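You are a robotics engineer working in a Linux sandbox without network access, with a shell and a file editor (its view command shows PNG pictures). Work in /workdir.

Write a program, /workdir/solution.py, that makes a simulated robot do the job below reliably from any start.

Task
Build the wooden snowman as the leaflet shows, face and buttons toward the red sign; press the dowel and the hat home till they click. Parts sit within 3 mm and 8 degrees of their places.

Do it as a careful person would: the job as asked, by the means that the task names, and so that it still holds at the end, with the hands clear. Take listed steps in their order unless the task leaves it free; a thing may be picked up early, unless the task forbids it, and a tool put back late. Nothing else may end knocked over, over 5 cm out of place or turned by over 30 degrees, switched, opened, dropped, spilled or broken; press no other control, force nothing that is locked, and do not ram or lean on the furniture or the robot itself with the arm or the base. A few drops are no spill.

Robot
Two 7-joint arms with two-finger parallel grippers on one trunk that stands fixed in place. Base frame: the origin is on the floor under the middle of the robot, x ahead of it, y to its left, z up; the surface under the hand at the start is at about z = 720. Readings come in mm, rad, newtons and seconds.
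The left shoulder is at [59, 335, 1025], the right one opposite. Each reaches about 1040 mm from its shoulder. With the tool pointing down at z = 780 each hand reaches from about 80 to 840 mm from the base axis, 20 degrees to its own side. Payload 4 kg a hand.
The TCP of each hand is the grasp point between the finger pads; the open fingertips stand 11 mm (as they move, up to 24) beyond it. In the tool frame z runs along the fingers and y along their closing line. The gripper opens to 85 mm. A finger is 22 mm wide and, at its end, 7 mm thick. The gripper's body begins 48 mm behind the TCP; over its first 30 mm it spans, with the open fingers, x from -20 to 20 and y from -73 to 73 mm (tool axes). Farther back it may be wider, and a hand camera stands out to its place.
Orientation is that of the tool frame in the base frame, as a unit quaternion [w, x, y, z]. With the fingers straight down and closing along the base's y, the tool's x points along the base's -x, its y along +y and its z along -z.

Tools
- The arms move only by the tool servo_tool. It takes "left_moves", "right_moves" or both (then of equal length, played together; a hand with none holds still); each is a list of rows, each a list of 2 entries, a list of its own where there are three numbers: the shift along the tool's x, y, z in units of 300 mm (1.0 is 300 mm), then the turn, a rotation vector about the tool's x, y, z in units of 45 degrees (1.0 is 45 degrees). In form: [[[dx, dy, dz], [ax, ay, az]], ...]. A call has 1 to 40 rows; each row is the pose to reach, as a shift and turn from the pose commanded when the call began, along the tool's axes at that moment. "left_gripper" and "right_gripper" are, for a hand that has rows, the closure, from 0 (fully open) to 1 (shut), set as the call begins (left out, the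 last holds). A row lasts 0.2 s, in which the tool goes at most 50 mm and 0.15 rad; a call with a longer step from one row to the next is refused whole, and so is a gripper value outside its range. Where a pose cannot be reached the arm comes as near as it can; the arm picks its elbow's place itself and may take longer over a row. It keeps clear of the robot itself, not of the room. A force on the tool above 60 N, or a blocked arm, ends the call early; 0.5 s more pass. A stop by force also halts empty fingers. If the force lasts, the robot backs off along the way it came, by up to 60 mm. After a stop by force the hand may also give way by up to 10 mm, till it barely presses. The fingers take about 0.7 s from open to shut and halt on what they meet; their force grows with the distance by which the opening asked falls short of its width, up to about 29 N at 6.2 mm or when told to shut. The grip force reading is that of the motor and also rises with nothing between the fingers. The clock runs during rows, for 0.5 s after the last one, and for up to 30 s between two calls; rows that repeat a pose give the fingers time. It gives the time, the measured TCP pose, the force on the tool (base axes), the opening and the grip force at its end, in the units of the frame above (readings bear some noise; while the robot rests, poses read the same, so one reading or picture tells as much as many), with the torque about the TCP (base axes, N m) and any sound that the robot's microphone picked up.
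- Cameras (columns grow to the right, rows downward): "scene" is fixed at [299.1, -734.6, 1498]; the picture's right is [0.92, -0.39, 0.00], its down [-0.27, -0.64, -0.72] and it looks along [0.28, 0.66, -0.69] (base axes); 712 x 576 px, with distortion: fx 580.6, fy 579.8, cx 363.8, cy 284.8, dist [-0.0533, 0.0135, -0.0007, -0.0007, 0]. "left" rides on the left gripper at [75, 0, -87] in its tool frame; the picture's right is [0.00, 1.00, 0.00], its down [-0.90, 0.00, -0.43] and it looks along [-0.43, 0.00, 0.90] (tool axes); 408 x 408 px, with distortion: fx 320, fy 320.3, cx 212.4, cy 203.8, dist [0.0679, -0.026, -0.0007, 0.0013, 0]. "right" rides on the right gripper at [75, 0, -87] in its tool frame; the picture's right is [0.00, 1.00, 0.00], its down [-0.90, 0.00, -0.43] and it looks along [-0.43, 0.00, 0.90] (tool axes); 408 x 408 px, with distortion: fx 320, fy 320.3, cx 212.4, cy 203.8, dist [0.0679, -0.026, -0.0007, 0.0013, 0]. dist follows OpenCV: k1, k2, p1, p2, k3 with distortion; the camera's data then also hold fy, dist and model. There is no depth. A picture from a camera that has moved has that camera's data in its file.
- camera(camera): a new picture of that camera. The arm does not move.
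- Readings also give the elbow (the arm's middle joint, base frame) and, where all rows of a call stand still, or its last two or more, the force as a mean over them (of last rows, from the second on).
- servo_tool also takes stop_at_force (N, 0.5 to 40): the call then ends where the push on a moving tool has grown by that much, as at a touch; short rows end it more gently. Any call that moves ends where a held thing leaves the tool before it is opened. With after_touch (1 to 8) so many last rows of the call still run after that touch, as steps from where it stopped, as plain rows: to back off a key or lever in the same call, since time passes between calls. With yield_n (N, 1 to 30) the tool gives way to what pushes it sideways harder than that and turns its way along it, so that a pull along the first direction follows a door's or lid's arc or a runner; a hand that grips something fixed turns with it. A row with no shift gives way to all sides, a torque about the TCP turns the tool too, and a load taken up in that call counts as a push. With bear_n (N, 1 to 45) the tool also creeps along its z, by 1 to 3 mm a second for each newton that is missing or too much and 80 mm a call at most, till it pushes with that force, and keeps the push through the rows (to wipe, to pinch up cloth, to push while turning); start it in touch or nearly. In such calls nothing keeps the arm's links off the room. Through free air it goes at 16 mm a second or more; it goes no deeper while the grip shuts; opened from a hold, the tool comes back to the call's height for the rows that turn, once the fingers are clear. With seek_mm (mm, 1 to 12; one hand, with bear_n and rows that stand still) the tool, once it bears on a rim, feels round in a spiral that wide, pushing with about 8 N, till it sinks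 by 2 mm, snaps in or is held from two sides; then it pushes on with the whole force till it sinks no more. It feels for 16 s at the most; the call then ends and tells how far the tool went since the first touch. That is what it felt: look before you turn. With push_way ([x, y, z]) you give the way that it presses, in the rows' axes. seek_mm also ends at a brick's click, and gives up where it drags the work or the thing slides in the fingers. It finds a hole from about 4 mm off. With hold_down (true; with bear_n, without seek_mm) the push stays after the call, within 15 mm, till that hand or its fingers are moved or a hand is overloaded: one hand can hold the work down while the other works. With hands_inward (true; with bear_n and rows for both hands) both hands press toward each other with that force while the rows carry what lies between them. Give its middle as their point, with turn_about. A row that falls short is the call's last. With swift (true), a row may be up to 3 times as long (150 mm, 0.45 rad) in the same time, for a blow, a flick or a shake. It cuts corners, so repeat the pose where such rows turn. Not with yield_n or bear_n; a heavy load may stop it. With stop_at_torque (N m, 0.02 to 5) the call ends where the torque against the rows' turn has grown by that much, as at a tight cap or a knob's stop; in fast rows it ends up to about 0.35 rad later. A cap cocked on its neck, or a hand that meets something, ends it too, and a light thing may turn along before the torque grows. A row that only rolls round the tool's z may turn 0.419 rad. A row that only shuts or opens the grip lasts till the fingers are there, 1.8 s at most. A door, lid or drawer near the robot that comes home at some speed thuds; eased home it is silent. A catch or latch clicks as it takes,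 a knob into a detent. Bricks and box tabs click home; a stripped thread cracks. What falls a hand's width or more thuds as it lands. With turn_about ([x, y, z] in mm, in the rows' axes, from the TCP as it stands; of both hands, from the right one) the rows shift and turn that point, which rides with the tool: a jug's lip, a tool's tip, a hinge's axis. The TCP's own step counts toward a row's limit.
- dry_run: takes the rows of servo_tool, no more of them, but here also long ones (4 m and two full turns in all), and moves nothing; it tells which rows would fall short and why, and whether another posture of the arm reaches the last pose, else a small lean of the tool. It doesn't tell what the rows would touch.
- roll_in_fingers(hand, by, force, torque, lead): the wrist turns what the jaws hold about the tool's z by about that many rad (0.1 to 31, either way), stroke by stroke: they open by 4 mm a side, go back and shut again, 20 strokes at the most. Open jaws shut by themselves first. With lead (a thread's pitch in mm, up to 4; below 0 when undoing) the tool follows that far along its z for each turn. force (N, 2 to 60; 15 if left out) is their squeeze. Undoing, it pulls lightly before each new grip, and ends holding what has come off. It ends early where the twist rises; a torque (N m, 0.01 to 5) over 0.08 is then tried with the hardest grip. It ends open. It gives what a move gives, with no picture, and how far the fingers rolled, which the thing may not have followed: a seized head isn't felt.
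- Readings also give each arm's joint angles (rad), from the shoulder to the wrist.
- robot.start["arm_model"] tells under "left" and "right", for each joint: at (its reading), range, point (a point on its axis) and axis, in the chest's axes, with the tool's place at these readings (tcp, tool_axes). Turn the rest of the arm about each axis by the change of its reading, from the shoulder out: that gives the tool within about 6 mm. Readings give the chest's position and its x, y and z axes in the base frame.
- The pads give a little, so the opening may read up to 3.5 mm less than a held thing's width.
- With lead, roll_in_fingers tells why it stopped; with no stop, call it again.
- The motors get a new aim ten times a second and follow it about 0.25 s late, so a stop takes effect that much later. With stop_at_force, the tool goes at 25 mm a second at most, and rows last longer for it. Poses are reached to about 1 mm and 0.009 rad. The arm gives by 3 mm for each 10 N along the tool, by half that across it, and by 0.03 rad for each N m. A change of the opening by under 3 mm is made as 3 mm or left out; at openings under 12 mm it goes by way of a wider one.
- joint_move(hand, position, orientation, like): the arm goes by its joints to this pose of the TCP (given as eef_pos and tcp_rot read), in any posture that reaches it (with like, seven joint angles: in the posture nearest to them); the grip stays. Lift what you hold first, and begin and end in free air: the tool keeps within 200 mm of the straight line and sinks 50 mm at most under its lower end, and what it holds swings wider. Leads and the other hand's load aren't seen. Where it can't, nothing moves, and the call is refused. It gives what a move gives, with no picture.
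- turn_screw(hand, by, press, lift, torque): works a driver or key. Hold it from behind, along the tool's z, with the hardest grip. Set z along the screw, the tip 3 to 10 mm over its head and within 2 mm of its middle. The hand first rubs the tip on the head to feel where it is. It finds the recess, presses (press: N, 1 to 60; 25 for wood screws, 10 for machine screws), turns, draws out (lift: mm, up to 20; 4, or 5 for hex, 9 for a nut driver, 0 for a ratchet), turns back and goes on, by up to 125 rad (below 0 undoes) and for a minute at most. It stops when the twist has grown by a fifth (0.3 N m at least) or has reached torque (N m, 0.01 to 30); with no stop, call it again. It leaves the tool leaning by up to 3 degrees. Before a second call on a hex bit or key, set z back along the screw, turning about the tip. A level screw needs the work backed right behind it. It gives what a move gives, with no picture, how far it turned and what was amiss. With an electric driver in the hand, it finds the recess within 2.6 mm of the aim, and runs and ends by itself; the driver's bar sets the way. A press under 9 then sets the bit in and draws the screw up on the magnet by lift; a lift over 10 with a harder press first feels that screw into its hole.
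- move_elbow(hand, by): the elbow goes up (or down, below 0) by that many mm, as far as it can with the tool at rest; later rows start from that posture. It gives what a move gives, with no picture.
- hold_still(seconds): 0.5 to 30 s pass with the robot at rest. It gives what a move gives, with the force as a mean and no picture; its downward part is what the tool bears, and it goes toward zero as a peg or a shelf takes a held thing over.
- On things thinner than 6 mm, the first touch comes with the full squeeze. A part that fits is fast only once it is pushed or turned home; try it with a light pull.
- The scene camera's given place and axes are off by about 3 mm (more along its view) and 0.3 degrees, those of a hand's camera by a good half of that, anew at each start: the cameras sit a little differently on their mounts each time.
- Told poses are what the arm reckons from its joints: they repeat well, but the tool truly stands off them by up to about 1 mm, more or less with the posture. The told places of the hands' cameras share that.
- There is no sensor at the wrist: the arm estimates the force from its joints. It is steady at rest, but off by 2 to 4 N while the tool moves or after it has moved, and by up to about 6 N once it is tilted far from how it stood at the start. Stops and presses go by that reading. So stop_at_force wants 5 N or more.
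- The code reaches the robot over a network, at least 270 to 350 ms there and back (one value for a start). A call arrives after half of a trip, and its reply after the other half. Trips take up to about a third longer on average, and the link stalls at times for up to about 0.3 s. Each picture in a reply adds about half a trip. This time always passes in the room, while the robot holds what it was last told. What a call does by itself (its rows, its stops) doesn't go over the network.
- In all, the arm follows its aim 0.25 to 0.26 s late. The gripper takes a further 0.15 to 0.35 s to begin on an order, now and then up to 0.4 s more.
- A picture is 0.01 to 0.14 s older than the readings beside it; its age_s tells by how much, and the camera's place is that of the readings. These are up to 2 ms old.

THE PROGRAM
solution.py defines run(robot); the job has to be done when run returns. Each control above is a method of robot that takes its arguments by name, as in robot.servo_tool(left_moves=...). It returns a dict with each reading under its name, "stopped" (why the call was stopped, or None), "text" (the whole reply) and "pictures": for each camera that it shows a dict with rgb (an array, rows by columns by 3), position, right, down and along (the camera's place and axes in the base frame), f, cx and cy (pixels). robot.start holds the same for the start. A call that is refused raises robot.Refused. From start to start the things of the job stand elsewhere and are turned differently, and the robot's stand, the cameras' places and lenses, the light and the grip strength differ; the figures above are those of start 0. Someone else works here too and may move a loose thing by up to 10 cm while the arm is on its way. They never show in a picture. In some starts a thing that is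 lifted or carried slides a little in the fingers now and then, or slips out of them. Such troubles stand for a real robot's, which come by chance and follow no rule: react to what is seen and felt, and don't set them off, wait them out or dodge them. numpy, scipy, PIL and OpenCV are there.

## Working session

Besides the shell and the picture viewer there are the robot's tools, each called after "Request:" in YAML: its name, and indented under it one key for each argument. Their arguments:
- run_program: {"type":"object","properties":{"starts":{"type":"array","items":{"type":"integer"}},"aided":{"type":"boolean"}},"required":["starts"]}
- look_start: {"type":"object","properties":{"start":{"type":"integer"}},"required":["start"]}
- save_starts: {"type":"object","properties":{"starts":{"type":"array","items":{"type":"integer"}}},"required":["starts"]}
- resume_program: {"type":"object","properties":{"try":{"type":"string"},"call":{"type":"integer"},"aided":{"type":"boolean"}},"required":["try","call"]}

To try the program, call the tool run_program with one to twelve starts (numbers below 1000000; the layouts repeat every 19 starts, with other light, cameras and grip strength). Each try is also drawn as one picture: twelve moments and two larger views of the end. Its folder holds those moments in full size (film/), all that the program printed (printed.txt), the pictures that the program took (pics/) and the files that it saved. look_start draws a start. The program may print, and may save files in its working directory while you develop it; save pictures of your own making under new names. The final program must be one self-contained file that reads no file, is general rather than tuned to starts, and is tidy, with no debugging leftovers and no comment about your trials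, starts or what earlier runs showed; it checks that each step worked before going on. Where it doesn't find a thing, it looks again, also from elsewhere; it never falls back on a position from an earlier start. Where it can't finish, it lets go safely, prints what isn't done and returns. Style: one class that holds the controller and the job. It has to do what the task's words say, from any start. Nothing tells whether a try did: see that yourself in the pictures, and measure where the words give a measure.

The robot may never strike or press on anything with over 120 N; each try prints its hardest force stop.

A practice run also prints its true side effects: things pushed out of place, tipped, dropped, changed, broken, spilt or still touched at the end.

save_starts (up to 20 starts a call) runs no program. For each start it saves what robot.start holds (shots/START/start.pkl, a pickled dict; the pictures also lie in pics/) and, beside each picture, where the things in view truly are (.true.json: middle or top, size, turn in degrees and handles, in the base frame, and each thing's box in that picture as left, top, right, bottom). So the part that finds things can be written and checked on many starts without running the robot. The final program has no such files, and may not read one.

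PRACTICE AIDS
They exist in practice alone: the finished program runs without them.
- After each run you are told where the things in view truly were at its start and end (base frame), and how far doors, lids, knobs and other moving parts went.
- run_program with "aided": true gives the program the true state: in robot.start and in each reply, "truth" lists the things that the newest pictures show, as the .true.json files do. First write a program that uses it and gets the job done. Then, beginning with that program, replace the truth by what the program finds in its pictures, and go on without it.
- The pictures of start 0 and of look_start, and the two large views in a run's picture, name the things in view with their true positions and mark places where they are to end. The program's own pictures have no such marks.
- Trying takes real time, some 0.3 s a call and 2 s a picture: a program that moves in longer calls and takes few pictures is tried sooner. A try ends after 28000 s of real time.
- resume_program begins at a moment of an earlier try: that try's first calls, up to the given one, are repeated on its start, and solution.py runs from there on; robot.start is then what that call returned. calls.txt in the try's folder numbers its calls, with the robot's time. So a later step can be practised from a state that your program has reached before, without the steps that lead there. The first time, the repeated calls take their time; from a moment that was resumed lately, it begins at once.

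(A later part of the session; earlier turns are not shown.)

```bash
cd /workdir; cat src/e_motion.py
```

```text
# ---------------------------------------------------------------- the robot and its job

HIGH, SWING_HEIGHT = 970.0, 1060.0
TRIES = 12
JOINT_STIFFNESS = 1.0e6


class SnowmanBuilder:
    """Controls both arms and builds the snowman step by step, checking each step by eye or by feel."""

    def __init__(self, robot):
        self.robot = robot
        self.readings = dict(robot.start)
        chest = pose(robot.start['chest position'], np.array(robot.start['chest axes']).T)
        self.arms = {hand: arm_of(robot.start['arm_model'][hand], chest) for hand in HANDS}
        self.aim = {hand: self.tool(hand) for hand in HANDS}
        self.slack = dict(self.aim)
        self.mount = {hand: MOUNT for hand in HANDS}
        self.gains = {hand: balance(robot.start['pictures'][hand]['rgb'], None) for hand in HANDS}
        self.held = {hand: None for hand in HANDS}
        self.where = {}
        self.rests = {}
        self.board = None
        self.leaflet = None
        self.calibrated = set()
        self.built = set()
        self.clicks = 0
        self.snapped = set()
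        self.tried = []
        self.prodded = set()
        self.handled = 0

    # ------------------------------------------------------------ readings

    def tool(self, hand):
        rotation = Rotation.from_quat(np.roll(self.readings[hand + '_tcp_rot'], -1))
        return pose(self.readings[hand + '_eef_pos'], rotation.as_matrix())

    def joints(self, hand):
        return np.array(self.readings[hand + '_joint angles'])

    def opening(self, hand):
        return min(self.readings[hand + '_gripper_width'], FULL_OPENING)

    def force(self, hand):
        return np.array(self.readings[hand + '_ft_force'])

    def note(self, reply):
        """Takes in a reply, and raises if a hand has lost what it held."""
        self.readings.update(reply)
        self.clicks += any(text.startswith('heard') and ('snap' in text or 'click' in text)
                           for text in reply['text'].splitlines())
        for hand, load in self.held.items():
            if load and self.opening(hand) < 0.5 * load.width:
                self.held[hand], self.aim[hand] = None, self.tool(hand)
                raise RuntimeError(f'the {load.name} slipped out of the fingers')

    def picture(self, hand):
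        picture = self.robot.camera(camera=hand)['pictures'][hand]
        self.gains[hand] = balance(picture['rgb'], self.gains[hand])
        return make_view(picture, hand, self.tool(hand), self.mount[hand], self.opening(hand), self.gains[hand])

    # ------------------------------------------------------------ room to move

    def gaps(self, points, ignore=()):
        """How far each point is from the nearest known thing on the table."""
        gap = np.full(points.shape[:-1], 1e3)
        things = {**{name: (PARTS[name], frame) for name, frame in self.where.items()}, **self.rests}
        for name, (part, frame) in things.items():
            if name not in ignore:
                gap = np.minimum(gap, distance_from(part, frame, points) + 2 * part.soft)
        if self.leaflet is not None:
            ahead, aside, up = np.moveaxis((points - place(self.leaflet)) @ self.leaflet[:3, :3], -1, 0)
            gap = np.minimum(gap, np.hypot(np.maximum(-ahead, 0), np.maximum(np.maximum(abs(aside) - 230, up - 330), 0)))
        return gap

    def hand_balls(self, hand, opening=None):
        balls = gripper_balls(self.opening(hand) if opening is None else opening)
        if self.held[hand] is None:
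            return balls
        return np.vstack([balls, balls_of(PARTS[self.held[hand].name], self.held[hand].grip)])

    def clearance(self, hand, joints, opening=None, ignore=()):
        """The least gap in each posture between an arm and the things, the table or the other arm."""
        points, radii = arm_balls(self.arms[hand], joints, self.hand_balls(hand, opening))
        gap = self.gaps(points, ignore) - radii
        gap = np.minimum(gap, points[..., 2] - radii - np.where(radii < 4, TABLE - 3, BOARD))
        if 'other arm' not in ignore:
            other = OTHER[hand]
            others, sizes = arm_balls(self.arms[other], self.joints(other), self.hand_balls(other))
            gap = np.minimum(gap, (norm(points[..., None, :] - others) - sizes).min(-1) - radii - 15)
        return gap.min(-1)

    # ------------------------------------------------------------ moving

    def servo(self, hand, path, opening=None, **options):
        """Sends the tool through these poses; tells whether it was let go all the way."""
        while path:
            base = inverse(self.aim[hand])
            steps = list(itertools.takewhile(lambda step: norm(turn_of(step)) < 165, (base @ p for p in path[:40])))
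            options[hand + '_moves'] = [[(place(s) / 300).tolist(), (turn_of(s) / 45).tolist()] for s in steps]
            if opening is not None:
                options[hand + '_gripper'] = float(np.clip(1 - opening / FULL_OPENING, 0, 1))
            reply = self.robot.servo_tool(**options)
            self.note(reply)
            if reply['stopped'] or 'short' in reply['text']:
                self.aim[hand] = self.tool(hand)
                if not (self.held[hand] and 'left the tool' in str(reply['stopped'])):
                    return False
                offsets = inverse(self.aim[hand]) @ np.array(path[:len(steps)])
                path = path[(norm(place(offsets)) + 5 * norm(turn_of(offsets))).argmin():]
            else:
                self.aim[hand], path = path[len(steps) - 1], path[len(steps):]
        return True

    def move(self, hand, goal, step=20, opening=None, rest=1, **options):
        return self.servo(hand, line(self.aim[hand], goal, step) + [goal] * rest, opening, **options)

    def pace(self, hand):
        """The length of a row through free air."""
        return 30 if self.held[hand] else 45

    def set_opening(self, hand, opening):
        for _ in range(3):
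            if self.servo(hand, [self.aim[hand]] * 2, opening):
                break

    def ready_fingers(self, hand, opening):
        """Opens or shuts empty fingers, after drawing them back from what they would touch."""
        widths = np.linspace(self.opening(hand), opening, 5)
        if min(self.clearance(hand, self.joints(hand), width) for width in widths) < 5:
            self.move(hand, self.aim[hand] @ pose(-Z * 50))
        self.set_opening(hand, opening)

    def give(self, hand, way):
        """How the tool shifts and turns for each newton that pushes it along a direction."""
        jac = jacobian(*forward(self.arms[hand], self.joints(hand)), 1)
        change, fingers = jac @ jac[:3].T @ way / JOINT_STIFFNESS, self.tool(hand)[:3, 2]
        return np.r_[change[:3] + 0.15 * (way + fingers * (fingers @ way)), np.degrees(change[3:])]

    def push(self, hand, goal, way, limit, point=np.zeros(3), step=2.5, stay=False):
        """Moves along a direction to a pose in short steps, till a click or a force limit in N, and stays or eases off.

        A point of the tool is steered along its line against the arm's give. Tells how far short it ends."""
        def miss():
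            return place(goal @ pose(point)) - place(self.tool(hand) @ pose(point))
        clicks, give, left = self.clicks, self.give(hand, way), miss() @ way
        soft = give[:3] @ way
        free_trim = place(self.aim[hand] @ pose(point)) - place(self.tool(hand) @ pose(point))
        load_trim, lag, blocked, going = np.zeros(3), 0.0, 0.0, True

        def aim(short, lag):
            at = moved(goal, free_trim + load_trim * lag - way * short)
            return nudged(at, give * lag / soft, np.eye(3))
        for _ in range(60):
            if left < 0.4 or lag > limit * soft or self.clicks > clicks or not going:
                break
            stride = min(step, left + 0.3)
            depth, short = left - stride - lag, left - stride * (1 - blocked)
            going = self.move(hand, aim(short, short - depth), step=step + 2)
            before, left = left, miss() @ way
            lag, blocked = left - depth, np.clip(1.3 - 1.6 * (before - left) / stride, 0, 1)
            if lag < 3:
                free_trim = free_trim + 0.4 * (miss() - way * left)
            else:
                load_trim = load_trim + 0.4 * (miss() - way * left) / lag
        self.slack[hand] = aim(left, 0) if lag > 1.5 and going else self.aim[hand]
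        if lag > 1.5 and going and not stay:
            self.move(hand, self.slack[hand], step=8)
        return left

    def way_up(self, hand, start, posture, height, is_free):
        """A free way from a pose up to a height, and its postures; None if the arm has none."""
        arm = self.arms[hand]
        inward = unit((arm.points[1] - place(start)) * [1, 1, 0])
        shapes = (height, 0), (height - 50, 120), (0, 120), (0, 220)
        for retreat, (knee, back) in itertools.product((0, 60, 140), shapes):
            clear = start @ pose(-Z * retreat)
            corners = [start, clear, raised(clear, knee), moved(raised(clear, height), inward * back)]
            path = [start] + [at for one, other in zip(corners, corners[1:]) if (one != other).any()
                              for at in line(one, other, self.pace(hand))]
            joints = followed(arm, posture, path)
            if joints is not None and is_free(joints):
                return path, joints
        return None

    def routes(self, hand, goal, posture, is_free):
        """Ways to a pose, the lowest first; each is a list of legs (by joints or not, poses, postures)."""
        arm, start = self.arms[hand], self.aim[hand]
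        for height in (0, max(place(start)[2], place(goal)[2]) + 40, HIGH, SWING_HEIGHT):
            ends = [self.way_up(hand, *end, height, is_free) for end in ((start, self.joints(hand)), (goal, posture))]
            if None in ends:
                continue
            (rise, risen), (sink, sunk) = ends[0], (part[::-1] for part in ends[1])
            for laps in (0, 1, -1):
                path = line(rise[-1], sink[0], self.pace(hand), laps) + sink[1:]
                crossed = followed(arm, risen[-1], path) if len(path) < 70 else None
                if crossed is not None:
                    yield [(False, rise[1:] + path, np.vstack([risen, crossed]))]
            if height == SWING_HEIGHT:
                yield [(False, rise, risen), (True, sink[:1], sunk[:1]), (False, sink, sunk)]

    def go(self, hand, goal, opening=None, may_park=True, may_swing=True):
        """Brings the tool to a pose by a way that touches nothing; tells whether it got there."""
        if opening is not None and abs(opening - self.opening(hand)) > 5:
            self.ready_fingers(hand, opening)
        self.relax(hand)
        arm = self.arms[hand]
        (easy,), (room,) = postures(arm, [goal])
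        at_ends = min(self.clearance(hand, easy, opening, ('other arm',)),
                      self.clearance(hand, self.joints(hand), opening))
        needed = min(12, 0.7 * at_ends, at_ends - 1.5)

        def is_free(joints):
            return self.clearance(hand, np.vstack([joints, (joints[1:] + joints[:-1]) / 2]), opening).min() >= needed
        best = None
        for legs in self.routes(hand, goal, easy, is_free):
            if not all(is_free(leg[2]) for leg in legs) or len(legs) > 1 and not may_swing:
                continue
            joints = np.vstack([leg[2] for leg in legs])
            rooms = joint_room(arm, joints)
            strain = max(0, abs(joints[-1] - easy)[:4].max() - 0.3) + 3 * max(0, min(room, 0.3) - rooms[-1]) \
                + 5 * max(0, min(rooms[0], room, 0.2) - 0.03 - rooms.min())
            cost = len(joints) + 100 * strain + 30 * len(legs)
            if best is None or cost < best[0]:
                best = cost, legs
            if strain == 0 and len(joints) < 45:
                break
        if best is None:
            return may_park and self.park(OTHER[hand]) and self.go(hand, goal, opening, False)
        for by_joints, path, joints in best[1]:
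            if by_joints and not self.swing_over(hand, path[0], joints[-1]):
                return self.go(hand, goal, opening, may_park, False)
            if not by_joints and not self.servo(hand, path + [path[-1]], opening):
                return False
        return True

    def relax(self, hand):
        """Turns joints that stand at their limits away from them, where there is room for that."""
        arm, joints = self.arms[hand], self.joints(hand)
        if joint_room(arm, joints) < 0.06:
            low, high = arm.limits[:, 0] + [0.25, 0.25, 0.25, 0.55, 0.25, 0.25, 0.25], arm.limits[:, 1] - 0.25
            way = np.linspace(joints, np.clip(joints, low, high), 8)
            gaps, frames = self.clearance(hand, way), forward(arm, way)[0]
            if gaps.min() > min(5, gaps[0] - 1):
                self.servo(hand, list(self.aim[hand] @ inverse(frames[0]) @ frames))

    def swing_over(self, hand, goal, posture):
        """Moves an arm by its joints into another posture; tells whether it could."""
        orientation = np.roll(Rotation.from_matrix(goal[:3, :3]).as_quat(), 1)
        try:
            reply = self.robot.joint_move(hand=hand, position=place(goal).tolist(), orientation=orientation.tolist(),
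                                          like=posture.tolist())
        except self.robot.Refused:
            return False
        self.note(reply)
        self.aim[hand] = self.tool(hand) if reply['stopped'] else goal
        return not reply['stopped']

    def park(self, hand):
        """Takes an empty hand out of the other one's way; tells whether it moved."""
        spot = np.array([430, SIDE[hand] * 430, HIGH + 30])
        if self.held[hand] or norm(place(self.aim[hand]) - spot) < 60:
            return False
        return self.go_to_best(hand, [(tool(spot, azimuth), 0) for azimuth in range(0, 360, 30)], may_park=False)

    def go_to_best(self, hand, choices, opening=None, margin=12, may_park=True):
        """Goes to the best of several (pose, cost) that is in reach and clear; tells whether there was one."""
        if not choices:
            return False
        joints, room = postures(self.arms[hand], [goal for goal, _ in choices])
        costs = [cost for _, cost in choices] + 8 * abs(joints - self.joints(hand)).sum(-1) + cramp(room)
        idle = ('other arm',) if may_park and not self.held[OTHER[hand]] else ()
        usable = (room > 0.12) & (self.clearance(hand, joints, opening, idle) > margin)
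        order = [i for i in np.argsort(costs) if usable[i]]
        return any(self.go(hand, choices[i][0], opening, may_park) for i in order[:8])

    def nearest_to(self, point, choices, opening, margin=12, hands=HANDS):
        """Brings the nearest empty hand that can to the best of several (pose, cost), and tells which it is."""
        for hand in sorted(hands, key=lambda side: norm(self.arms[side].points[1] - point)):
            if not self.held[hand] and self.go_to_best(hand, choices, opening, margin):
                return hand
        raise LookupError('no hand can get there')
```

```bash
cd /workdir; cat src/f_look.py
```

```text
    # ------------------------------------------------------------ finding the things

    def look(self, target, eyes, distance=160, hands=HANDS, ignore=()):
        """A picture of a point from the best of some (direction, cost) that has a free line of sight."""
        choices = []
        for way, cost in eyes:
            gap = self.gaps(target + np.outer(np.linspace(30, distance, 14), way), ignore).min()
            eye = along(target + way * distance, -way)
            choices += [(eye @ turn(Z * roll) @ turn(X * -8) @ inverse(MOUNT), cost + 15 * max(0, 12 - gap))
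                        for roll in range(0, 360, 30) if gap > 0]
        return self.picture(self.nearest_to(target, choices, FULL_OPENING, hands=hands))

    def unhidden(self, view, frame, ignore):
        """A view without the things that stand between its camera and a pose, and without the brim behind the crown."""
        eye = place(view.camera)
        solids = [solid for name, other in self.where.items() if name not in (*ignore, 'stand', 'dowel')
                  and norm(place(other) - eye) < norm(place(frame) - eye) for solid in solids_of(PARTS[name], other)]
        if 'crown' in ignore and 'brim' in self.built:
            solids += solids_of(PARTS['brim'], self.where['brim'])
        if 'dowel' in self.built and 'dowel' not in ignore:
            above = (inverse(self.where['dowel']) @ frame)[2, 3] + 10
            solids += solids_of(cut(PARTS['dowel'], min(above, 70), 80), self.where['dowel'])
        return covered(view, solids, 3)

    def overview(self, round_number):
        """Pictures of the whole table from above, from other places in each round."""
        x, tilt = ((590, 25.5), (500, 25.5), (640, 45))[round_number % 3]
        views = []
        for hand, y in (('left', 330), ('right', -110), ('right', -370), ('left', 90)):
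            if self.go(hand, viewpoint(np.array([x, y, BOARD]), 450, tool((0, 0, 0), 0, tilt, 180)[:3, :3], 0)):
                views.append(self.picture(hand))
        return views

    def survey(self, wanted):
        """Finds the loose things anew, and looks from elsewhere as long as one of the wanted ones is missing."""
        for round_number in range(3):
            views = self.overview(round_number)
            if self.leaflet is None:
                self.leaflet, self.board = leaflet_in(views), board_in(views)
            solids = [solid for name in self.built for solid in solids_of(PARTS[name], self.where[name])]
            if self.leaflet is not None:
                solids.append(box(self.leaflet @ pose(Z * 100), 1, 215, 100))
            self.identify([covered(view, solids, 2) for view in views])
            if all(name in self.where for name in wanted):
                return
        raise RuntimeError('cannot see the ' + ' or the '.join(name for name in wanted if name not in self.where))

    def identify(self, views):
        """Gives each loose part the likeliest place that the views show and that no likelier part takes."""
        loose = [name for name in STEPS if name not in self.built]
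        if 'stand' not in self.where:
            loose.append('stand')
        for name in loose:
            self.where.pop(name, None)
        for rank, least in ((0, 0.55), (1, 0.5), (0, 0.35), (1, 0.35)):
            found = [(score, name, frame) for name in loose if name not in self.where
                     for model, frames in restings(name)[rank:rank + 1] for score, frame in sightings(model, frames, views)]
            for score, name, frame in sorted(found, key=lambda entry: -entry[0]):
                taken = any(norm((place(frame) - place(self.where[other]))[:2]) < 18 for other in loose if other in self.where)
                if score > least and name not in self.where and not taken:
                    self.where[name] = frame
        if all(name in loose and name in self.where for name in TWIGS):
            self.where.update(zip(TWIGS, sorted((self.where[name] for name in TWIGS), key=lambda frame: -frame[1, 3])))
        for name in RESTS:
            if name in self.where and name + ' rest' not in self.rests:
                self.note_rest(name)

    def note_rest(self, name):
        radius, height = RESTS[name]
        at = pose((*place(self.where[name])[:2], BOARD + height / 2))
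        self.rests[name + ' rest'] = shape('blue', radius, height / 2, []), at

    def stand_in(self, view):
        """The stand's pose in a view, turned as its sign tells; None if it isn't about where it was."""
        stand = self.where['stand']
        view = self.unhidden(view, stand, ('sign',))
        yaws = range(-20, 21, 10) if 'sign' in self.where else range(0, 360, 10)
        sign, share = recognised(PARTS['sign'], [stand @ turn(Z * yaw) @ SIGN_AT for yaw in yaws], [view],
                                 [2, 2, 0.5, 0, 0, 5], 12)
        stand = along(place(stand), Z, (place(sign) - place(stand)) @ sign[:3, 0] * sign[:3, 0])
        stand, rim_share = recognised(PARTS['stand'], [stand], [covered(view, solids_of(PARTS['sign'], sign), 6)],
                                      [3, 3, 4, 0, 0, 0])
        return stand if share > 0.5 and rim_share > 0.7 else None

    def set_stand(self, stand):
        """Notes the stand's pose, and with it that of everything on it."""
        stand = pose((*place(stand)[:2], BOARD + PARTS['stand'].half), stand[:3, :3])
        change = stand @ inverse(self.where['stand'])
        for name, frame in self.where.items():
            if name in self.built or name in STEPS and self.is_mounted(name, frame):
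                self.where[name] = change @ frame
        self.where['stand'], self.where['sign'] = stand, stand @ SIGN_AT

    def find_stand(self):
        """Measures where the stand is now and where its sign faces."""
        for attempt in range(3):
            eyes = [(heading(180 + aside + 100 * attempt, rise), abs(aside) / 3 + abs(rise - 55))
                    for aside in range(-60, 61, 30) for rise in (40, 55, 70)]
            stand = self.stand_in(self.look(place(self.where['stand']), eyes, 230, ignore=('stand', 'sign', *STEPS)))
            if stand is not None:
                return self.set_stand(stand)
            found = sightings(PARTS['stand'], restings('stand')[0][1], self.overview(attempt))
            if found:
                self.set_stand(pose(place(found[0][1]), self.where['stand'][:3, :3]))
                del self.where['sign']
        raise RuntimeError('cannot see the stand with its sign')

    def calibrate(self, hand):
        """Measures how a camera sits on its hand, from pictures of the stand with the hand rolled four ways."""
        top = place(self.where['stand']) + Z * PARTS['stand'].half
        azimuth = bearing(top - self.arms[hand].points[1])
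        views, stands = [], []
        for roll, distance in ((180, 240), (180, 150), (-70 * SIDE[hand], 150), (0, 150)):
            choices = [(viewpoint(top, distance + more, tool(top, azimuth, 25, roll + aside)[:3, :3], 0), more + abs(aside))
                       for more in (0, 40) for aside in (0, -30, 30)]
            if self.go_to_best(hand, choices):
                view = self.picture(hand)
                stand = self.stand_in(view)
                if stand is not None:
                    views.append(covered(view, solids_of(PARTS['sign'], stand @ SIGN_AT), 6))
                    stands.append(stand)
                    self.set_stand(stand)
        if len(views) < 3 or np.ptp(place(np.array(stands)), axis=0)[:2].max() > 12:
            raise RuntimeError(f'the {hand} camera did not get a steady sight of the stand')
        self.mount[hand], middle = fitted_mount(views, stands)
        self.set_stand(pose(middle, self.where['stand'][:3, :3]))
        self.calibrated.add(hand)

    def model(self, name, frame):
        """The model of as much of a part as shows at this pose."""
        part = PARTS[name]
        if name == 'dowel' and frame[2, 2] > 0.9:
            return STANDING_DOWEL
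        if name in PLUGGED and self.is_mounted(name, frame):
            return cut(part, SOCKET_DEPTH - part.half, 99)
        return cut(part, 2 - part.half, part.half - 2) if part.colour == 'white' and name in self.built else part

    def under_head(self, name):
        return name == 'scarf' and 'head' in self.built

    def inspect(self, name):
        """Measures a part's pose from two or more sides; tells whether it was there."""
        part, frame = PARTS[name], self.where[name]
        mounted = self.is_mounted(name, frame)
        guesses = [pose(place(frame), way[:3, :3]) for _, ways in restings(name) for way in ways
                   if name != 'dowel' or abs(way[2, 2] - frame[2, 2]) < 0.5]
        if mounted:
            guesses = [frame @ turn(Z * yaw) for yaw in range(0, 360, 5 if name == 'scarf' else 360)]
        rise = 45 if part.colour == 'white' or name in ('dowel', 'crown') else 60
        if mounted:
            rise = 50 if name == 'scarf' else 25
        front = bearing(frame[:3, 0]) + TAILS * (name == 'scarf') if mounted and name in FACING else None
        views, sides, ignore = [], [], [name, name + ' rest'] + ['head'] * self.under_head(name)
        while True:
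            eyes = [(heading(azimuth, up), abs(up - rise) + (0 if front is None else abs(wrapped(azimuth - front)) / 2))
                    for azimuth in range(0, 360, 30) for up in (rise - 15, rise, rise + 15)
                    if all(45 < abs(wrapped(azimuth - side)) < (135 if len(sides) == 1 else 181) for side in sides)]
            view = self.look(place(frame), eyes, 140 + part.half, ignore=ignore)
            views.append(self.unhidden(view, frame, (name,)))
            sides.append(bearing(place(view.camera) - place(frame)))
            tilt = 0 if part.colour == 'white' else 6
            frame, share = recognised(self.model(name, frame), guesses, views, [3, 3, 4, tilt, tilt, 8],
                                      70 if name in TWIGS and not mounted else 30)
            lead = math.inf
            if part.colour == 'white' and share > 0.3:
                ways = ALL_WAYS[:1 if name in self.built else 2 if mounted else None]
                frame, lead = likeliest_turn(part, pose(place(frame), self.where[name][:3, :3]), views, ways)
                frame, share = fit(self.model(name, frame), frame, views, [1, 1, 1, 2, 2, 4], reaches=(4, 2.5, 1.5))
                front = None if part.round else bearing(frame[:3, 0])
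            self.trace(name, frame, share, lead, views)
            if share < (0.3 if len(views) == 1 else part.sure):
                return False
            if len(views) > 1 and lead > 1.0 or len(views) > 3:
                break
        self.where[name] = self.settled(name, banded(frame, views) if name == 'crown' and not mounted else frame)
        self.where.update({plug: self.seat(plug) for plug in PLUGGED if plug in self.built and HOSTS[plug] == name})
        return True

    def settled(self, name, frame):
        """A measured pose, made level and set on its support where it nearly is."""
        part, frame = PARTS[name], righted(name, frame)
        if self.is_mounted(name, frame) and name not in ('large ball', 'buttoned ball', 'scarf', 'head', 'brim'):
            return frame
        way = frame[:3, 2]
        if name == 'dowel' and way[2] > 0.9:
            return moved(frame, way * (BOARD - underside(part, frame)))
        level = Z * np.sign(way[2]) if abs(way[2]) > 0.7 else unit(way * [1, 1, 0])
        if norm(swing(way, level)) < 5:
            frame = turned(frame, swing(way, level))
        if name in PLUGGED and frame[2, 0] > 0.97:
            frame = along(place(frame), frame[:3, 2], Z)
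        gaps = [height - underside(part, frame) for height in (TABLE, BOARD)]
        gaps += [BOARD + part.raised - frame[2, 3]] if part.raised else []
        gaps += [self.seat(name)[2, 3] - frame[2, 3]] if name in STACKED else []
        gap = min(gaps, key=abs)
        return moved(frame, Z * gap) if abs(gap) < 2.5 else frame

    def locate(self, name):
        """Measures where a part is: where it was, or else on the snowman, or else anywhere on the table."""
        if name in self.where and self.inspect(name):
            return
        self.find_stand()
        self.where[name] = self.seat(name)
        if self.inspect(name):
            return
        if name not in self.built:
            self.survey([name])
            if self.inspect(name):
                return
        raise RuntimeError(f'cannot make out how the {name} lies')
```

```bash
cd /workdir; cat src/g_job.py src/z_run.py
```

```text
    # ------------------------------------------------------------ planning

    def seat(self, name):
        """The pose in which the leaflet shows a part."""
        if name in PLUGGED:
            host, way, distance = PLUGGED[name]
            return self.where[host] @ along(way * distance, way, Z)
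        return self.where['stand'] @ pose(Z * STACKED[name])

    def is_mounted(self, name, frame):
        """Whether a part at this pose is in the stand, on the dowel or in its socket, home or not."""
        if name in PLUGGED and PLUGGED[name][0] not in self.built or name != 'dowel' and 'dowel' not in self.built:
            return False
        offset = inverse(self.seat(name)) @ frame
        return norm(place(offset)[:2]) < 10 and abs(offset[2, 2]) > 0.9 and place(offset)[2] > -6 \
            and self.depth(name, frame) > 0

    def depth(self, name, frame):
        """How far a part's leading end is past the mouth."""
        return (place(frame) - self.mouth(name)) @ self.way_in(name) + PARTS[name].half

    def mouth(self, name):
        """Where a part's leading end meets what it goes onto or into."""
        host = HOSTS[name]
        way, reach = (PLUGGED[name][1], PARTS[host].radius) if name in PLUGGED else (Z, PARTS[host].half)
        return place(self.where[host] @ pose(way * reach))

    def way_in(self, name):
        return -self.seat(name)[:3, 2]

    def way_out(self, name, frame):
        """The straight shift that takes a part from a pose into free air."""
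        if not self.is_mounted(name, frame):
            return frame[:3, 2] * 45 if name == 'dowel' and frame[2, 2] > 0.9 else Z * 25
        return self.mouth(name) - self.way_in(name) * (PARTS[name].half + 10) - place(frame)

    def grasps(self, name, frame):
        """The tool poses, in a part's frame, that take it as deep as the fingertips may go where it lies; their costs."""
        part, mounted = PARTS[name], self.is_mounted(name, frame)
        on_rest = part.raised and abs(frame[2, 3] - BOARD - part.raised) < 3
        up, height = Z, frame[2, 3] - (BOARD if on_rest or mounted and name in PLUGGED else underside(part, frame))
        if name == 'scarf':
            up, height = frame[:3, 2], math.inf if self.under_head(name) else part.half
        corners = box(pose(), 11, part.radius + 12, 0)
        tools, costs = [], []
        for hold, spare, cost in holds(name, on_rest, self.under_head(name)):
            at = frame @ hold
            if at[2, 2] < (0.1 if mounted else -0.35) and abs(at[2, 1]) < 0.5:
                room = height + ((carried(at, corners) - place(frame)) @ up).min() - min(2, 0.06 * height)
                short = max(0, -room / max(-at[:3, 2] @ up, 0.1))
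                if short < spare:
                    tools.append(hold @ pose(-Z * (short + fingertip(self.jaws(name)[0]))))
                    costs.append(cost + 60 / (spare + 2 - short) + 100 * abs(at[2, 1]))
        return np.array(tools).reshape(-1, 4, 4), np.array(costs)

    def rate(self, hand, name, frame, tools):
        """The cost of each way to hold a part at a pose and on the way out of it; infinite where it can't be done."""
        costs, at = np.full(len(tools), np.inf), frame @ tools
        fair = (at[:, 2, 2] < 0.2) & (abs(at[:, 2, 1]) < 0.95)
        if fair.any():
            at = at[fair]
            out = Z if name in self.built else self.way_out(name, frame)
            goals = np.concatenate([at, moved(at, out), at @ pose(-Z * 50)])
            joints, room = postures(self.arms[hand], goals)
            gap = np.minimum(*(self.clearance(hand, joints, opening, (name, name + ' rest', 'other arm'))
                               for opening in self.jaws(name)))
            each = np.where((room > 0.15) & (gap > 0.3), cramp(room) + 2 * np.maximum(10 - gap, 0), np.inf)
            costs[fair] = each.reshape(3, -1).max(0)
        return costs

    def jaws(self, name):
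        """The opening at which a part is held, and the one with which the fingers come and go."""
        part = PARTS[name]
        if self.under_head(name):
            return TAILS_WIDTH, TAILS_WIDTH + 8
        return part.width, 2 * part.radius + min(16, 2.5 * part.radius)

    def seats(self, name, hand):
        """The poses on the snowman to which a hand could bring a part next, with their costs."""
        part, seat, frame = PARTS[name], self.seat(name), self.where[name]
        if name in PLUGGED:
            return [(seat @ turn(Z * roll * SIDE[hand] * (name == 'nose')), 60 - roll) for roll in (60, 52)]
        if part.round:
            return [(seat @ turn(Z * yaw), 0) for yaw in range(0, 360, 30)]
        off = abs(turn_of(inverse(seat) @ frame)[2]) if self.is_mounted(name, frame) and frame[2, 2] > 0 else 360
        yaws = [*range(-180, -30, 30), -30, -20, -10, 10, 20, *range(30, 180, 30)]
        return [(seat, 0)] + [(seat @ turn(Z * yaw), 100 + abs(yaw)) for yaw in yaws if abs(yaw) < off - 10]

    def stopovers(self, name):
        """The poses on the board from which a part may be easier to bring to its seat, with their costs."""
        frame = self.where[name]
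        ways = [] if name == 'dowel' and frame[2, 2] > 0.9 else [pose(axes=frame[:3, :3])]
        if name in PLUGGED:
            ways = [along((0, 0, 0), X, Z)]
        elif name != 'dowel':
            tipped = [turn(heading(bearing(frame[:3, 2]) + a) * 90) @ ways[0] for a in range(0, 360, 45)]
            ways += [pose()] + [way for way in tipped if way[2, 2] > frame[2, 2] + 0.7]
        for way in sorted(ways, key=lambda way: -way[2, 2]):
            for target in self.on_board(name, way):
                upright = 200 * way[2, 2] + 60 * way[2, 0]
                yield target, self.best_move(name, target, self.seats).cost if name in PLUGGED else -upright

    def on_board(self, name, attitude):
        """Poses of a part, tilted like this, at the two places in reach of both hands that lie most freely."""
        spots = np.array([(x, y, BOARD) for x in range(460, 620, 20) for y in range(-240, 241, 20)], float)
        room = self.gaps(spots + Z * 15)
        if self.board is not None:
            inside = [cv2.pointPolygonTest(self.board, (x, y), True) for x, y, _ in spots]
            room = np.minimum(room, 2 * np.array(inside))
        way = pose(axes=attitude[:3, :3])
        return [pose(spots[side][room[side].argmax()] - Z * underside(PARTS[name], way)) @ turn(Z * yaw) @ way
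                for side in (spots[:, 1] > 0, spots[:, 1] < 0) for yaw in range(0, 360, 60)]

    def best_move(self, name, frame, targets):
        """The best hand and grip that bring a part from a pose to one of its targets, and that target."""
        best = Record(cost=np.inf)
        tools, costs = self.grasps(name, frame)
        for earlier in self.tried if len(tools) else ():
            offsets = inverse(earlier) @ frame @ tools
            costs = costs + 25 * (norm(place(offsets)) + norm(turn_of(offsets)) < 25)
        for hand in HANDS:
            pick = costs + self.rate(hand, name, frame, tools)
            for target, cost in targets(name, hand):
                usable = np.flatnonzero(pick + cost < best.cost)
                totals = cost + pick[usable] + self.rate(hand, name, target, tools[usable])
                if totals.min(initial=np.inf) < best.cost:
                    best = Record(cost=totals.min(), hand=hand, grip=inverse(tools[usable[totals.argmin()]]), target=target)
        return best

    def plan(self, name):
        """How to bring a part to its seat, or else to a stopover."""
        best = self.best_move(name, self.where[name], self.seats)
        if best.cost == np.inf:
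            stopovers = list(self.stopovers(name))
            best = self.best_move(name, self.where[name], lambda *_: stopovers)
        if best.cost == np.inf:
            raise RuntimeError(f'no hand can get at the {name}')
        return best

    # ------------------------------------------------------------ handling

    def take(self, name, hand, grip):
        """Takes hold of a part, after a last look that it is still there."""
        part, frame = PARTS[name], self.where[name]
        self.tried.append(frame @ inverse(grip))
        if not self.go(hand, self.tried[-1] @ pose(-Z * 50), self.jaws(name)[1]):
            raise RuntimeError(f'there is no free way to the {name}')
        view = self.unhidden(self.picture(hand), frame, (name,))
        seen, share = recognised(self.model(name, frame), [frame], [view], [2, 2, 0.2, 0, 0, 0 if part.round else 1], 20)
        self.trace(name, seen, share, 0, [view])
        sight = unit(place(frame) - place(view.camera))
        across = np.cross(sight, np.cross(place(seen) - place(frame), sight))
        if share < 0.45 or norm(across) > 5:
            raise RuntimeError(f'the {name} is no longer where it was')
        seen = moved(frame, across * [0.5, 0.5, 0])
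        at = seen @ inverse(grip)
        self.move(hand, at @ pose(-Z * 9), step=12)
        if self.push(hand, at, at[:3, 2], 3, step=5) > 4:
            self.draw_back(hand, name)
            raise RuntimeError(f'the fingers met something on their way to the {name}')
        self.grip(name, hand, seen)

    def grip(self, name, hand, frame):
        """Shuts the fingers on a part that lies between them."""
        width = self.jaws(name)[0]
        self.set_opening(hand, width - 1 if PARTS[name].soft else 0)
        if not -5 < self.opening(hand) - width < 2:
            self.draw_back(hand, name)
            raise RuntimeError(f'the fingers missed the {name}')
        grip = inverse(self.tool(hand)) @ frame
        self.held[hand] = Record(name=name, grip=moved(grip, -Y * grip[1, 3]), width=self.opening(hand),
                                 taken_at=self.tool(hand))
        del self.where[name]

    def let_go(self, hand):
        """Opens the fingers and draws them back."""
        load, self.held[hand] = self.held[hand], None
        self.where[load.name] = self.tool(hand) @ load.grip
        self.draw_back(hand, load.name)

    def draw_back(self, hand, name):
        self.set_opening(hand, self.jaws(name)[1])
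        self.move(hand, self.aim[hand] @ pose(-Z * 45), step=12)

    def see_load(self, hand, view):
        """Measures how the held part sits in the fingers, in a view from either hand; tells what share of it fits."""
        load, at = self.held[hand], self.tool(hand)
        frame = at @ load.grip
        part = PARTS[load.name]
        if part.soft:
            part = squashed(part, load.grip[1, :3], self.opening(hand))
        elif load.name in PLUGGED and self.is_mounted(load.name, frame):
            part = cut(part, self.depth(load.name, frame) + 2 - part.half, 99)
        axes = along(place(frame), Z - at[:3, 1] * at[2, 1], np.cross(at[:3, 1], Z))[:3, :3]
        spread = [2, 0, 2, 0, 3, 0] if view.hand != hand else [0, 0.6, 0, 0, 0, 2] if load.name in PLUGGED \
            else [0.6, 0.6, 2, 1, 2, 3]
        seen, share = fit(part, frame, [view], spread, axes)
        if share < 0.7 and (load.name in STACKED or view.hand != hand):
            starts = [turned(frame, axes[:, 1] * angle, place(at) + axes[:, 2] * 10) for angle in range(-30, 31, 10)]
            fits = [fit(part, match(part, start, view, 30, level=False)[1], [view], [4, 1, 4, 2, 6, 2], axes)
                    for start in starts]
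            slid = max(fits, key=lambda entry: entry[1])
            if slid[1] > max(0.55, share + 0.12) and (view.hand == hand or self.confirms(hand, part, slid[0])):
                seen, share = slid
        self.trace(load.name, seen, share, 0, [view], part)
        if share > 0.45:
            load.grip = inverse(at) @ seen
        return share

    def confirms(self, hand, part, frame):
        """Whether a hand's own camera shows the part that it holds at this pose."""
        return fit(part, frame, [self.picture(hand)], [0.7, 0.7, 0.7, 1.5, 1.5, 1.5], reaches=(4, 2.5, 1.5))[1] > 0.65

    def hover(self, hand, target, elsewhere):
        """Brings the held part near its target, to where the hand's camera sees past it to the mouth."""
        load = self.held[hand]
        part, mouth = PARTS[load.name], self.mouth(load.name)
        at = moved(target, self.way_out(load.name, target)) @ inverse(load.grip)
        shifts = np.array(list(itertools.product(range(-60, 61, 12), range(-60, 61, 12), (0, 20, 40))))
        shifts = np.concatenate([shifts - at[:3, 2] * back for back in (0, 60, 120)])
        sights = (mouth - place(at) - shifts) @ at[:3, :3] - CAMERA_AT
        between = CAMERA_AT + sights[:, None] * np.linspace(0.3, 1, 24)[:, None]
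        balls = gripper_balls(self.opening(hand))
        if load.name == 'scarf':
            balls = np.vstack([balls, [[*tail.mean(0), 10] for tail in solids_of(part, load.grip)[1:]]])
        gap = np.minimum(distance_from(part, load.grip, between),
                         (norm(between[..., None, :] - balls[:, :3]) - balls[:, 3]).min(-1) - 2)
        if load.name in PLUGGED:
            gap = np.minimum(gap, 6 + self.gaps(carried(at, between) + shifts[:, None], (HOSTS[load.name],)))
        off_centre = np.degrees(np.arccos(unit(sights) @ CAMERA_WAY))
        usable = (gap.min(-1) > 9) & (off_centre < 26)
        if elsewhere:
            usable &= norm(place(at) + shifts - place(self.aim[hand])) > 30
        end_on = (unit(sights) @ at[2, :3] < -0.91) & (HOSTS[load.name] == 'dowel')
        costs = np.where(usable, norm(shifts) + off_centre + 60 * end_on, np.inf)
        choices = [(moved(at, shifts[i]), costs[i]) for i in np.argsort(costs)[:120] if usable[i]]
        if not self.go_to_best(hand, choices, margin=5):
            raise RuntimeError(f'there is no free way to the snowman with the {load.name}')

    def see_host(self, host, view, least):
        """Measures the stand and a part on it in a view; tells whether at least this share of that part fitted."""
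        for name in dict.fromkeys(('stand', host)):
            frame = self.where[name]
            model = DOWEL_TOP if name == 'dowel' else self.model(name, frame)
            top = frame @ pose(Z * model.half)
            spread = [2, 2, 0.3, 1, 1, 3] if model.colour == 'white' else [2, 2, 0.3, 0, 0, 0]
            seen, share = recognised(model, [frame], [self.unhidden(view, top, (name,))], spread, 12)
            self.trace(name, seen, share, 0, [view], model)
            if share < least and name == host:
                return False
            if name == 'dowel':
                foot = place(self.seat(name) @ pose(-Z * model.half))
                way = unit(place(seen @ pose(Z * model.half)) - foot)
                self.where[name] = along(foot + way * model.half, way)
            elif name == host and name != 'stand':
                self.where[name] = seen
            elif share > 0.6:
                self.set_stand(seen)
        return True

    def sight(self, hand, attitude=pose()):
        """Measures the held part and what it goes onto or into; if need be from elsewhere, or after a search."""
< truncated lines 264-294 >
...           self.move(hand, moved(entry, -way * 15), step=6)
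                raise RuntimeError(f'the {name} has tipped in the fingers')
            self.trace_push(name, 6 - self.depth(name, self.tool(hand) @ load.grip))
            if self.depth(name, self.tool(hand) @ load.grip) > 3:
                if tight:
                    self.push(hand, moved(home, way * 2), way, 16)
                else:
                    self.move(hand, moved(home, -way * min(7, (place(home) - place(entry)) @ way - 16)), step=6)
                    self.push(hand, home, way, 3, step=4)
                self.trace_push(name, -self.depth(name, self.tool(hand) @ load.grip))
                if self.depth(name, self.tool(hand) @ load.grip) > 7:
                    return
            self.move(hand, entry, step=6)
        raise RuntimeError(f'the {name} does not go in')

    def watch(self, hand):
        """Measures the held part and its host with the other hand's camera, from the side."""
        load = self.held[hand]
        host, way = HOSTS[load.name], self.way_in(load.name)
        best_rise = 25 if load.name == 'nose' else 5
        eyes = [(heading(bearing(way) + side * aside, rise), 1.5 * abs(aside - 95) + abs(rise - best_rise))
                for side in (1, -1) for aside in range(65, 126, 10) for rise in (5, 15, 25, 35, 45)]
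        view = self.look(self.mouth(load.name), eyes, 140, [OTHER[hand]], (host,))
        view = covered(view, [carried(self.tool(hand), solid) for solid in finger_solids(self.opening(hand))], 4)
        if self.see_load(hand, self.unhidden(view, self.tool(hand) @ load.grip, ())) <= 0.45:
            raise RuntimeError(f'cannot see how the {load.name} sits in the fingers')
        frame, sides = self.where[host], self.model(host, self.where[host])
        view = self.unhidden(covered(view, solids_of(PARTS[load.name], self.tool(hand) @ load.grip), 4), frame, (host,))
        axes = along(place(frame), Z, way)[:3, :3]
        seen, share = max((fit(sides, moved(frame, axes[:, 0] * shift), [view], [3, 0, 2, 0, 1, 0], axes)
                           for shift in (0, -4, 4)), key=lambda entry: entry[1])
        self.trace(host, seen, share, 0, [view], sides)
        if share < 0.5:
            raise RuntimeError(f'the {host} is not where it was')
        level = Z * (frame[2, 3] - seen[2, 3])
        self.where[host] = moved(seen, level)
        load.grip = inverse(self.tool(hand)) @ moved(self.tool(hand) @ load.grip, level)

    def plug(self, hand):
        """Plugs the held part into its socket and lets it go, while the other hand holds the snowman down."""
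        load, other = self.held[hand], OTHER[hand]
        name = load.name
        full = self.depth(name, self.seat(name))

        def at(depth, up=0, aside=0):
            return self.seat(name) @ pose((up, aside, full - depth)) @ inverse(load.grip)

        def reached():
            return self.depth(name, self.tool(hand) @ load.grip)

        def advance(goal, limit):
            self.push(hand, goal, self.way_in(name), limit, place(load.grip @ pose(-Z * PARTS[name].half)))
            self.trace_push(name, -reached())
        if not self.is_mounted(name, self.tool(hand) @ load.grip):
            self.sight(hand)
            if not self.go(hand, at(-12)):
                raise RuntimeError(f'there is no free way to the snowman with the {name}')
        with contextlib.suppress(LookupError):
            self.watch(hand)
        self.prodded.add(name)
        with contextlib.ExitStack() as helping:
            with contextlib.suppress(LookupError):
                helping.enter_context(self.pressing('crown', 10, [other], [at(reached()), at(full)]))
            for offset in ((0, 0), (0, 1.3), (0, -1.3), (1.1, 0), (-1.1, 0)):
                if reached() < 5 or not self.is_mounted(name, self.tool(hand) @ load.grip):
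                    self.move(hand, at(-6, *offset), step=6)
                    advance(at(6.5, *offset), 4)
                if reached() >= 5:
                    advance(at(full + 1, *offset), 4)
                    return self.let_go(hand)
            self.move(hand, at(-12), step=6)
        raise RuntimeError(f'the {name} does not go in')

    def pinch(self):
        """Presses the nose home by pinching it and the head, which leaves the loose stand where it is."""
        way = self.way_in('nose')
        back = place(self.where['head']) + way * PARTS['head'].radius
        span, now = ((back - place(frame)) @ way + PARTS['nose'].half for frame in (self.seat('nose'), self.where['nose']))
        middle = back - way * now / 2
        choices = [(tool(middle, bearing(way) + side * 90, tilt, roll) @ pose(-Z * 68), abs(tilt - 85) + 20 * (roll == 0))
                   for side in (1, -1) for tilt in (80, 85, 90) for roll in (180, 0)]
        hand = self.nearest_to(middle, choices, FULL_OPENING)
        self.park(OTHER[hand])
        start = self.aim[hand]
        self.move(hand, start @ pose(Z * 60), step=10)
        self.set_opening(hand, span - 5)
        self.trace_push('nose', self.opening(hand))
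        if span - 3 < self.opening(hand) < span + 0.8:
            self.snapped.add('nose')
        self.set_opening(hand, FULL_OPENING)
        self.move(hand, start, step=12)
        self.where['nose'] = self.seat('nose')

    def press_twigs(self):
        """Presses both twigs home at once, each hand bearing the other one's push."""
        twigs, end = dict(zip(HANDS, TWIGS)), pose(Z * PARTS['left twig'].half)
        for hand, name in twigs.items():
            at = tool(place(self.where[name] @ end), bearing(self.way_in(name)), 90 - ARM_ELEVATION, 180)
            self.nearest_to(place(at), [(at @ pose(-Z * (fingertip(0) + 15)), 0)], 0, 5, [hand])

        def advance(shifts):
            rows = [[[0, 0, shift / 300], [0, 0, 0]] for shift in shifts]
            self.note(self.robot.servo_tool(left_moves=rows, right_moves=rows))
            self.aim = {hand: self.tool(hand) for hand in HANDS}
        advance([5, 10, *range(12, 27), 26, 26])
        short = sum((place(self.seat(name) @ end) - place(self.tool(hand) @ pose(Z * fingertip(0)))) @ self.way_in(name)
                    for hand, name in twigs.items())
        self.trace_push('twigs', short)
        if -4.5 < short < 0.8:
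            self.snapped.update(TWIGS)
        advance([*range(-1, -15, -2), -20, -35, -50, -50])

    def spin(self, hand, target):
        """Turns the held part on the dowel, as far toward the target as the arm can."""
        lift = Z * (0 if 'crown' in self.built else 1.5)
        start = moved(self.aim[hand], lift)
        frame = self.tool(hand) @ self.held[hand].grip
        angle = wrapped(bearing(target[:3, 0]) - bearing(frame[:3, 0]))
        path = [turned(start, Z * a, place(frame)) for a in np.linspace(0, angle, 2 + int(abs(angle) / 4))]
        while len(path) > 1 and followed(self.arms[hand], self.joints(hand), path) is None:
            path.pop()
        self.servo(hand, path + [moved(path[-1], -lift)] * 2)

    def set_down(self, hand, targets):
        """Stands the held part on the board, at the handiest of some poses."""
        load = self.held[hand]
        if not self.go_to_best(hand, [(moved(at @ inverse(load.grip), Z * 25), 0) for at in targets], margin=0):
            raise LookupError('there is no free way to a free place on the board')
        target = moved(self.aim[hand] @ load.grip, -Z * 25)
        self.see_load(hand, self.picture(hand))
        self.push(hand, target @ inverse(load.grip), -Z, 3, step=6)

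    def carry(self, name):
        """Takes a part and brings it to its seat, or else to a place from which that is easier."""
        plan = self.plan(name)
        hand, frame = plan.hand, self.where[name]
        self.trace_plan(name, plan)
        self.park(OTHER[hand])
        self.take(name, hand, plan.grip)
        if not self.is_mounted(name, plan.target):
            self.move(hand, moved(self.aim[hand], self.way_out(name, frame)), step=10)
            self.set_down(hand, [plan.target])
        elif name in PLUGGED:
            if not self.is_mounted(name, frame):
                self.move(hand, moved(self.aim[hand], self.way_out(name, frame)), step=10)
            self.held[hand].grip = self.held[hand].grip @ inverse(plan.target) @ self.seat(name)
            return self.plug(hand)
        elif self.is_mounted(name, frame) and frame[2, 2] * plan.target[2, 2] > 0.9:
            self.spin(hand, plan.target)
        else:
            self.move(hand, moved(self.aim[hand], self.way_out(name, frame)), step=10)
            clicks = self.clicks
            self.insert(hand, plan.target)
            if self.clicks > clicks:
                self.snapped.add(name)
        self.let_go(hand)

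    @contextlib.contextmanager
    def pressing(self, name, limit, hands=HANDS, others=()):
        """Presses on top of a part with the tips of the shut fingers, clear of these poses of the other hand.

        A part that is pressed for its own sake is also brought onto the stand's axis."""
        top = pose(Z * PARTS[name].half)
        end, home = place(self.where[name] @ top), place(self.seat(name) @ top)
        own, wide = gripper_balls(0), gripper_balls(25)
        choices = []
        for azimuth, tilt in itertools.product(range(0, 360, 15), (0, 10, 20, 30, 45, 60)):
            at = tool(end, azimuth, tilt, 180) @ pose((11 if tilt else 0, 0, -fingertip(0)))
            gap = min([50] + [(norm(carried(at, own[:, :3])[:, None] - carried(other, wide[:, :3]))
                               - own[:, 3:] - wide[:, 3]).min() for other in others])
            if gap > 12:
                choices.append((moved(at, Z * 12), tilt + 4 * max(0, 28 - gap)))
        hand = self.nearest_to(end, choices, 0, 3, hands)
        at, clicks = moved(self.aim[hand], -Z * 12), self.clicks
        tip = place(inverse(at) @ pose(end))
        self.push(hand, moved(at, -Z * 1.5), -Z, 1.5, tip, step=4)
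        shift = np.zeros(3) if others else home - end
        self.push(hand, moved(at, shift - Z * 3), -Z, limit, tip, stay=True)
        self.trace_push(name, place(self.tool(hand))[2] - place(at)[2] + 3)
        if self.clicks > clicks:
            self.snapped.add(name)
        self.where[name] = moved(self.where[name], shift)
        try:
            yield
        finally:
            self.move(hand, self.slack[hand], step=8)
            self.move(hand, moved(self.aim[hand], Z * 25), step=8)

    def press(self, name):
        """Presses a part home."""
        with self.pressing(name, 48 if name in PRESSED and name not in self.snapped else 10):
            pass

    # ------------------------------------------------------------ the job

    def amend(self, name):
        """Does the next thing that a part needs as it was last seen; tells whether it needed anything."""
        frame = self.where[name]
        offset = inverse(self.seat(name)) @ frame
        proud, aside, twist = place(offset)[2], norm(place(offset)[:2]), abs(turn_of(offset)[2])
        loose = not self.is_mounted(name, frame) or offset[2, 2] < 0 or name in TWIGS and proud > 6
        if loose and name in self.prodded:
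            self.prodded.remove(name)
            self.do_step(HOSTS[name])
        elif loose:
            self.snapped.discard(name)
            self.carry(name)
        elif name == 'nose' and (name not in self.snapped or proud > 3.5):
            self.pinch()
        elif name == TWIGS[-1] and not self.snapped.issuperset(TWIGS):
            self.press_twigs()
        elif name in PRESSED and name not in self.snapped or name == 'crown' and aside > 2:
            self.press(name)
        elif name in STACKED and name not in (*PRESSED, *self.built) and proud > 2:
            self.press(name)
        elif name in FACING and twist > LEEWAY[name] + 2 * self.under_head(name):
            self.carry(name)
        else:
            return False
        self.handled += 1
        return True

    def free_hands(self):
        """Puts down whatever the hands hold."""
        for hand, load in self.held.items():
            if load and not self.is_mounted(load.name, self.tool(hand) @ load.grip):
                try:
                    self.set_down(hand, self.on_board(load.name, load.taken_at @ load.grip))
                except LookupError:
                    drop = underside(PARTS[load.name], self.tool(hand) @ load.grip) - TABLE
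                    self.push(hand, moved(self.aim[hand], -Z * drop), -Z, 3, step=6)
            if load:
                self.let_go(hand)

    @contextlib.contextmanager
    def attempt(self, what):
        """Reports whatever goes wrong inside instead of passing it on."""
        try:
            yield
        except Exception as trouble:
            print(f'{what}: {trouble}')

    def do_step(self, name):
        """Works on one step of the leaflet until its part is seen to be right; tells whether it is."""
        self.tried.clear()
        for again in range(TRIES):
            with self.attempt(name):
                self.free_hands()
                if again:
                    self.find_stand()
                self.locate(name)
                if not self.amend(name):
                    self.built.add(name)
                    return True
        return False

    def prepare(self):
        """Finds the things and gets to know the cameras; tells whether it could."""
        for _ in range(4):
            with self.attempt('first look'):
                self.where.clear()
                self.survey(['stand'])
                for hand in HANDS:
                    if hand not in self.calibrated:
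                        self.calibrate(hand)
                return True
        return False

    def review(self, names):
        """Looks built parts over and rights them, till a round needs no handling; tells which stay wrong."""
        for _ in range(3):
            handled, wrong = self.handled, []
            for name in names:
                self.built -= {name} & set(PLUGGED)
                if not self.do_step(name):
                    wrong.append(name)
            if self.handled == handled:
                break
        return wrong

    def follow_leaflet(self):
        """Takes the steps in their order, and tells which are not done."""
        for number, name in enumerate(STEPS):
            if name == 'head':
                self.review(FACING[:-1])
            if not self.do_step(name):
                return STEPS[number:]
        return self.review((*FACING, 'crown', *PLUGGED))

    def build(self):
        undone = self.follow_leaflet() if self.prepare() else STEPS
        with self.attempt('letting go'):
            self.free_hands()
        for hand in HANDS:
            with self.attempt(f'{hand} hand'):
                self.park(hand)
        print('Not done: ' + ', '.join(undone) if undone else 'The snowman is built.')


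def run(robot):
    SnowmanBuilder(robot).build()
```

```bash
cd /workdir; sed -n 262,298p src/g_job.py; cat dev/build.sh dev/x7.py dev/x2.py dev/x6.py; ps aux | grep sim.py | head; ls -la simout | tail -5; nproc
```

```text
    def sight(self, hand, attitude=pose()):
        """Measures the held part and what it goes onto or into; if need be from elsewhere, or after a search."""
        load = self.held[hand]
        for attempt, least in enumerate((0.78, 0.72, 0.66, 0.6)):
            if attempt == 2:
                self.go(hand, moved(load.taken_at, Z * 120))
                self.find_stand()
            self.hover(hand, self.seat(load.name) @ attitude, attempt % 2)
            view = self.picture(hand)
            if self.see_load(hand, view) <= 0.45 and load.name in STACKED:
                raise RuntimeError(f'cannot see how the {load.name} sits in the fingers')
            view = covered(view, solids_of(PARTS[load.name], view.tool @ load.grip), 4)
            if self.see_host(HOSTS[load.name], view, least):
                return
        raise RuntimeError(f'cannot see the {HOSTS[load.name]}')

    def insert(self, hand, target):
        """Brings the held part onto the dowel or into the stand, trying around the place seen if it meets the rim."""
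        load = self.held[hand]
        name, attitude = load.name, inverse(self.seat(load.name)) @ target
        tight = name in PRESSED
        for ahead, aside in ((0, 0), (1.3, 0), (-1.3, 0), (0, 1.3), (0, -1.3), (2.6, 0), (-2.6, 0), (0, 0)):
            self.sight(hand, attitude)
            target, way = self.seat(name) @ attitude, self.way_in(name)
            home = target @ inverse(load.grip)
            across = home[:3, 1]
            entry = moved(home, self.way_out(name, target) + aside * across + ahead * np.cross(across, way))
            lead = place(inverse(home) @ moved(target, way * PARTS[name].half))
            self.move(hand, moved(entry, -way * 3), step=12)
            self.push(hand, moved(entry, way * 16), way, 8 if tight else 4, lead)
            if PARTS[name].soft and (self.see_load(hand, self.picture(hand)) < 0.6
                                     or (self.tool(hand) @ load.grip)[2, 2] < 0.97):
                self.move(hand, moved(entry, -way * 15), step=6)
                raise RuntimeError(f'the {name} has tipped in the fingers')
            self.trace_push(name, 6 - self.depth(name, self.tool(hand) @ load.grip))
            if self.depth(name, self.tool(hand) @ load.grip) > 3:
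                if tight:
#!/bin/bash
# build.sh            -> final program ; build.sh X.py -> dev program
cd /workdir
if [ -z "$1" ]; then cat src/*.py | grep -v "^ *self\.trace" > solution.py; else cat $(ls src/*.py | grep -v z_run) dev/hook.py "$@" > solution.py; fi
python -c "import ast;ast.parse(open('solution.py').read())" && wc -l solution.py
TRIES = 4
def run(robot):
    b = make(robot, STATE)
    try:
        print(b.review((*FACING, 'crown', *PLUGGED)))
    finally:
        b.dump()
TRIES = 7
def run(robot):
    b = make(robot)
    try:
        b.build()
    finally:
        b.dump()
TRIES = 6
def run(robot):
    b = make(robot, STATE)
    try:
        print(list(itertools.dropwhile(b.do_step, [n for n in STEPS if n not in b.built])) or b.review((*FACING, 'crown', *PLUGGED)))
    finally:
        b.dump()
agent    10720  0.0  0.0   4320  2624 ?        S    15:16   0:00 grep sim.py
drwxr-xr-x 10 agent agent 4096 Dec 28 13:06 ..
-rw-r--r--  1 agent agent 4292 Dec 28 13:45 a.txt
-rw-r--r--  1 agent agent  885 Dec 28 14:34 b.txt
-rw-r--r--  1 agent agent 4917 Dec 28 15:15 c.txt
-rw-r--r--  1 agent agent    0 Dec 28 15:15 d.txt
2
```

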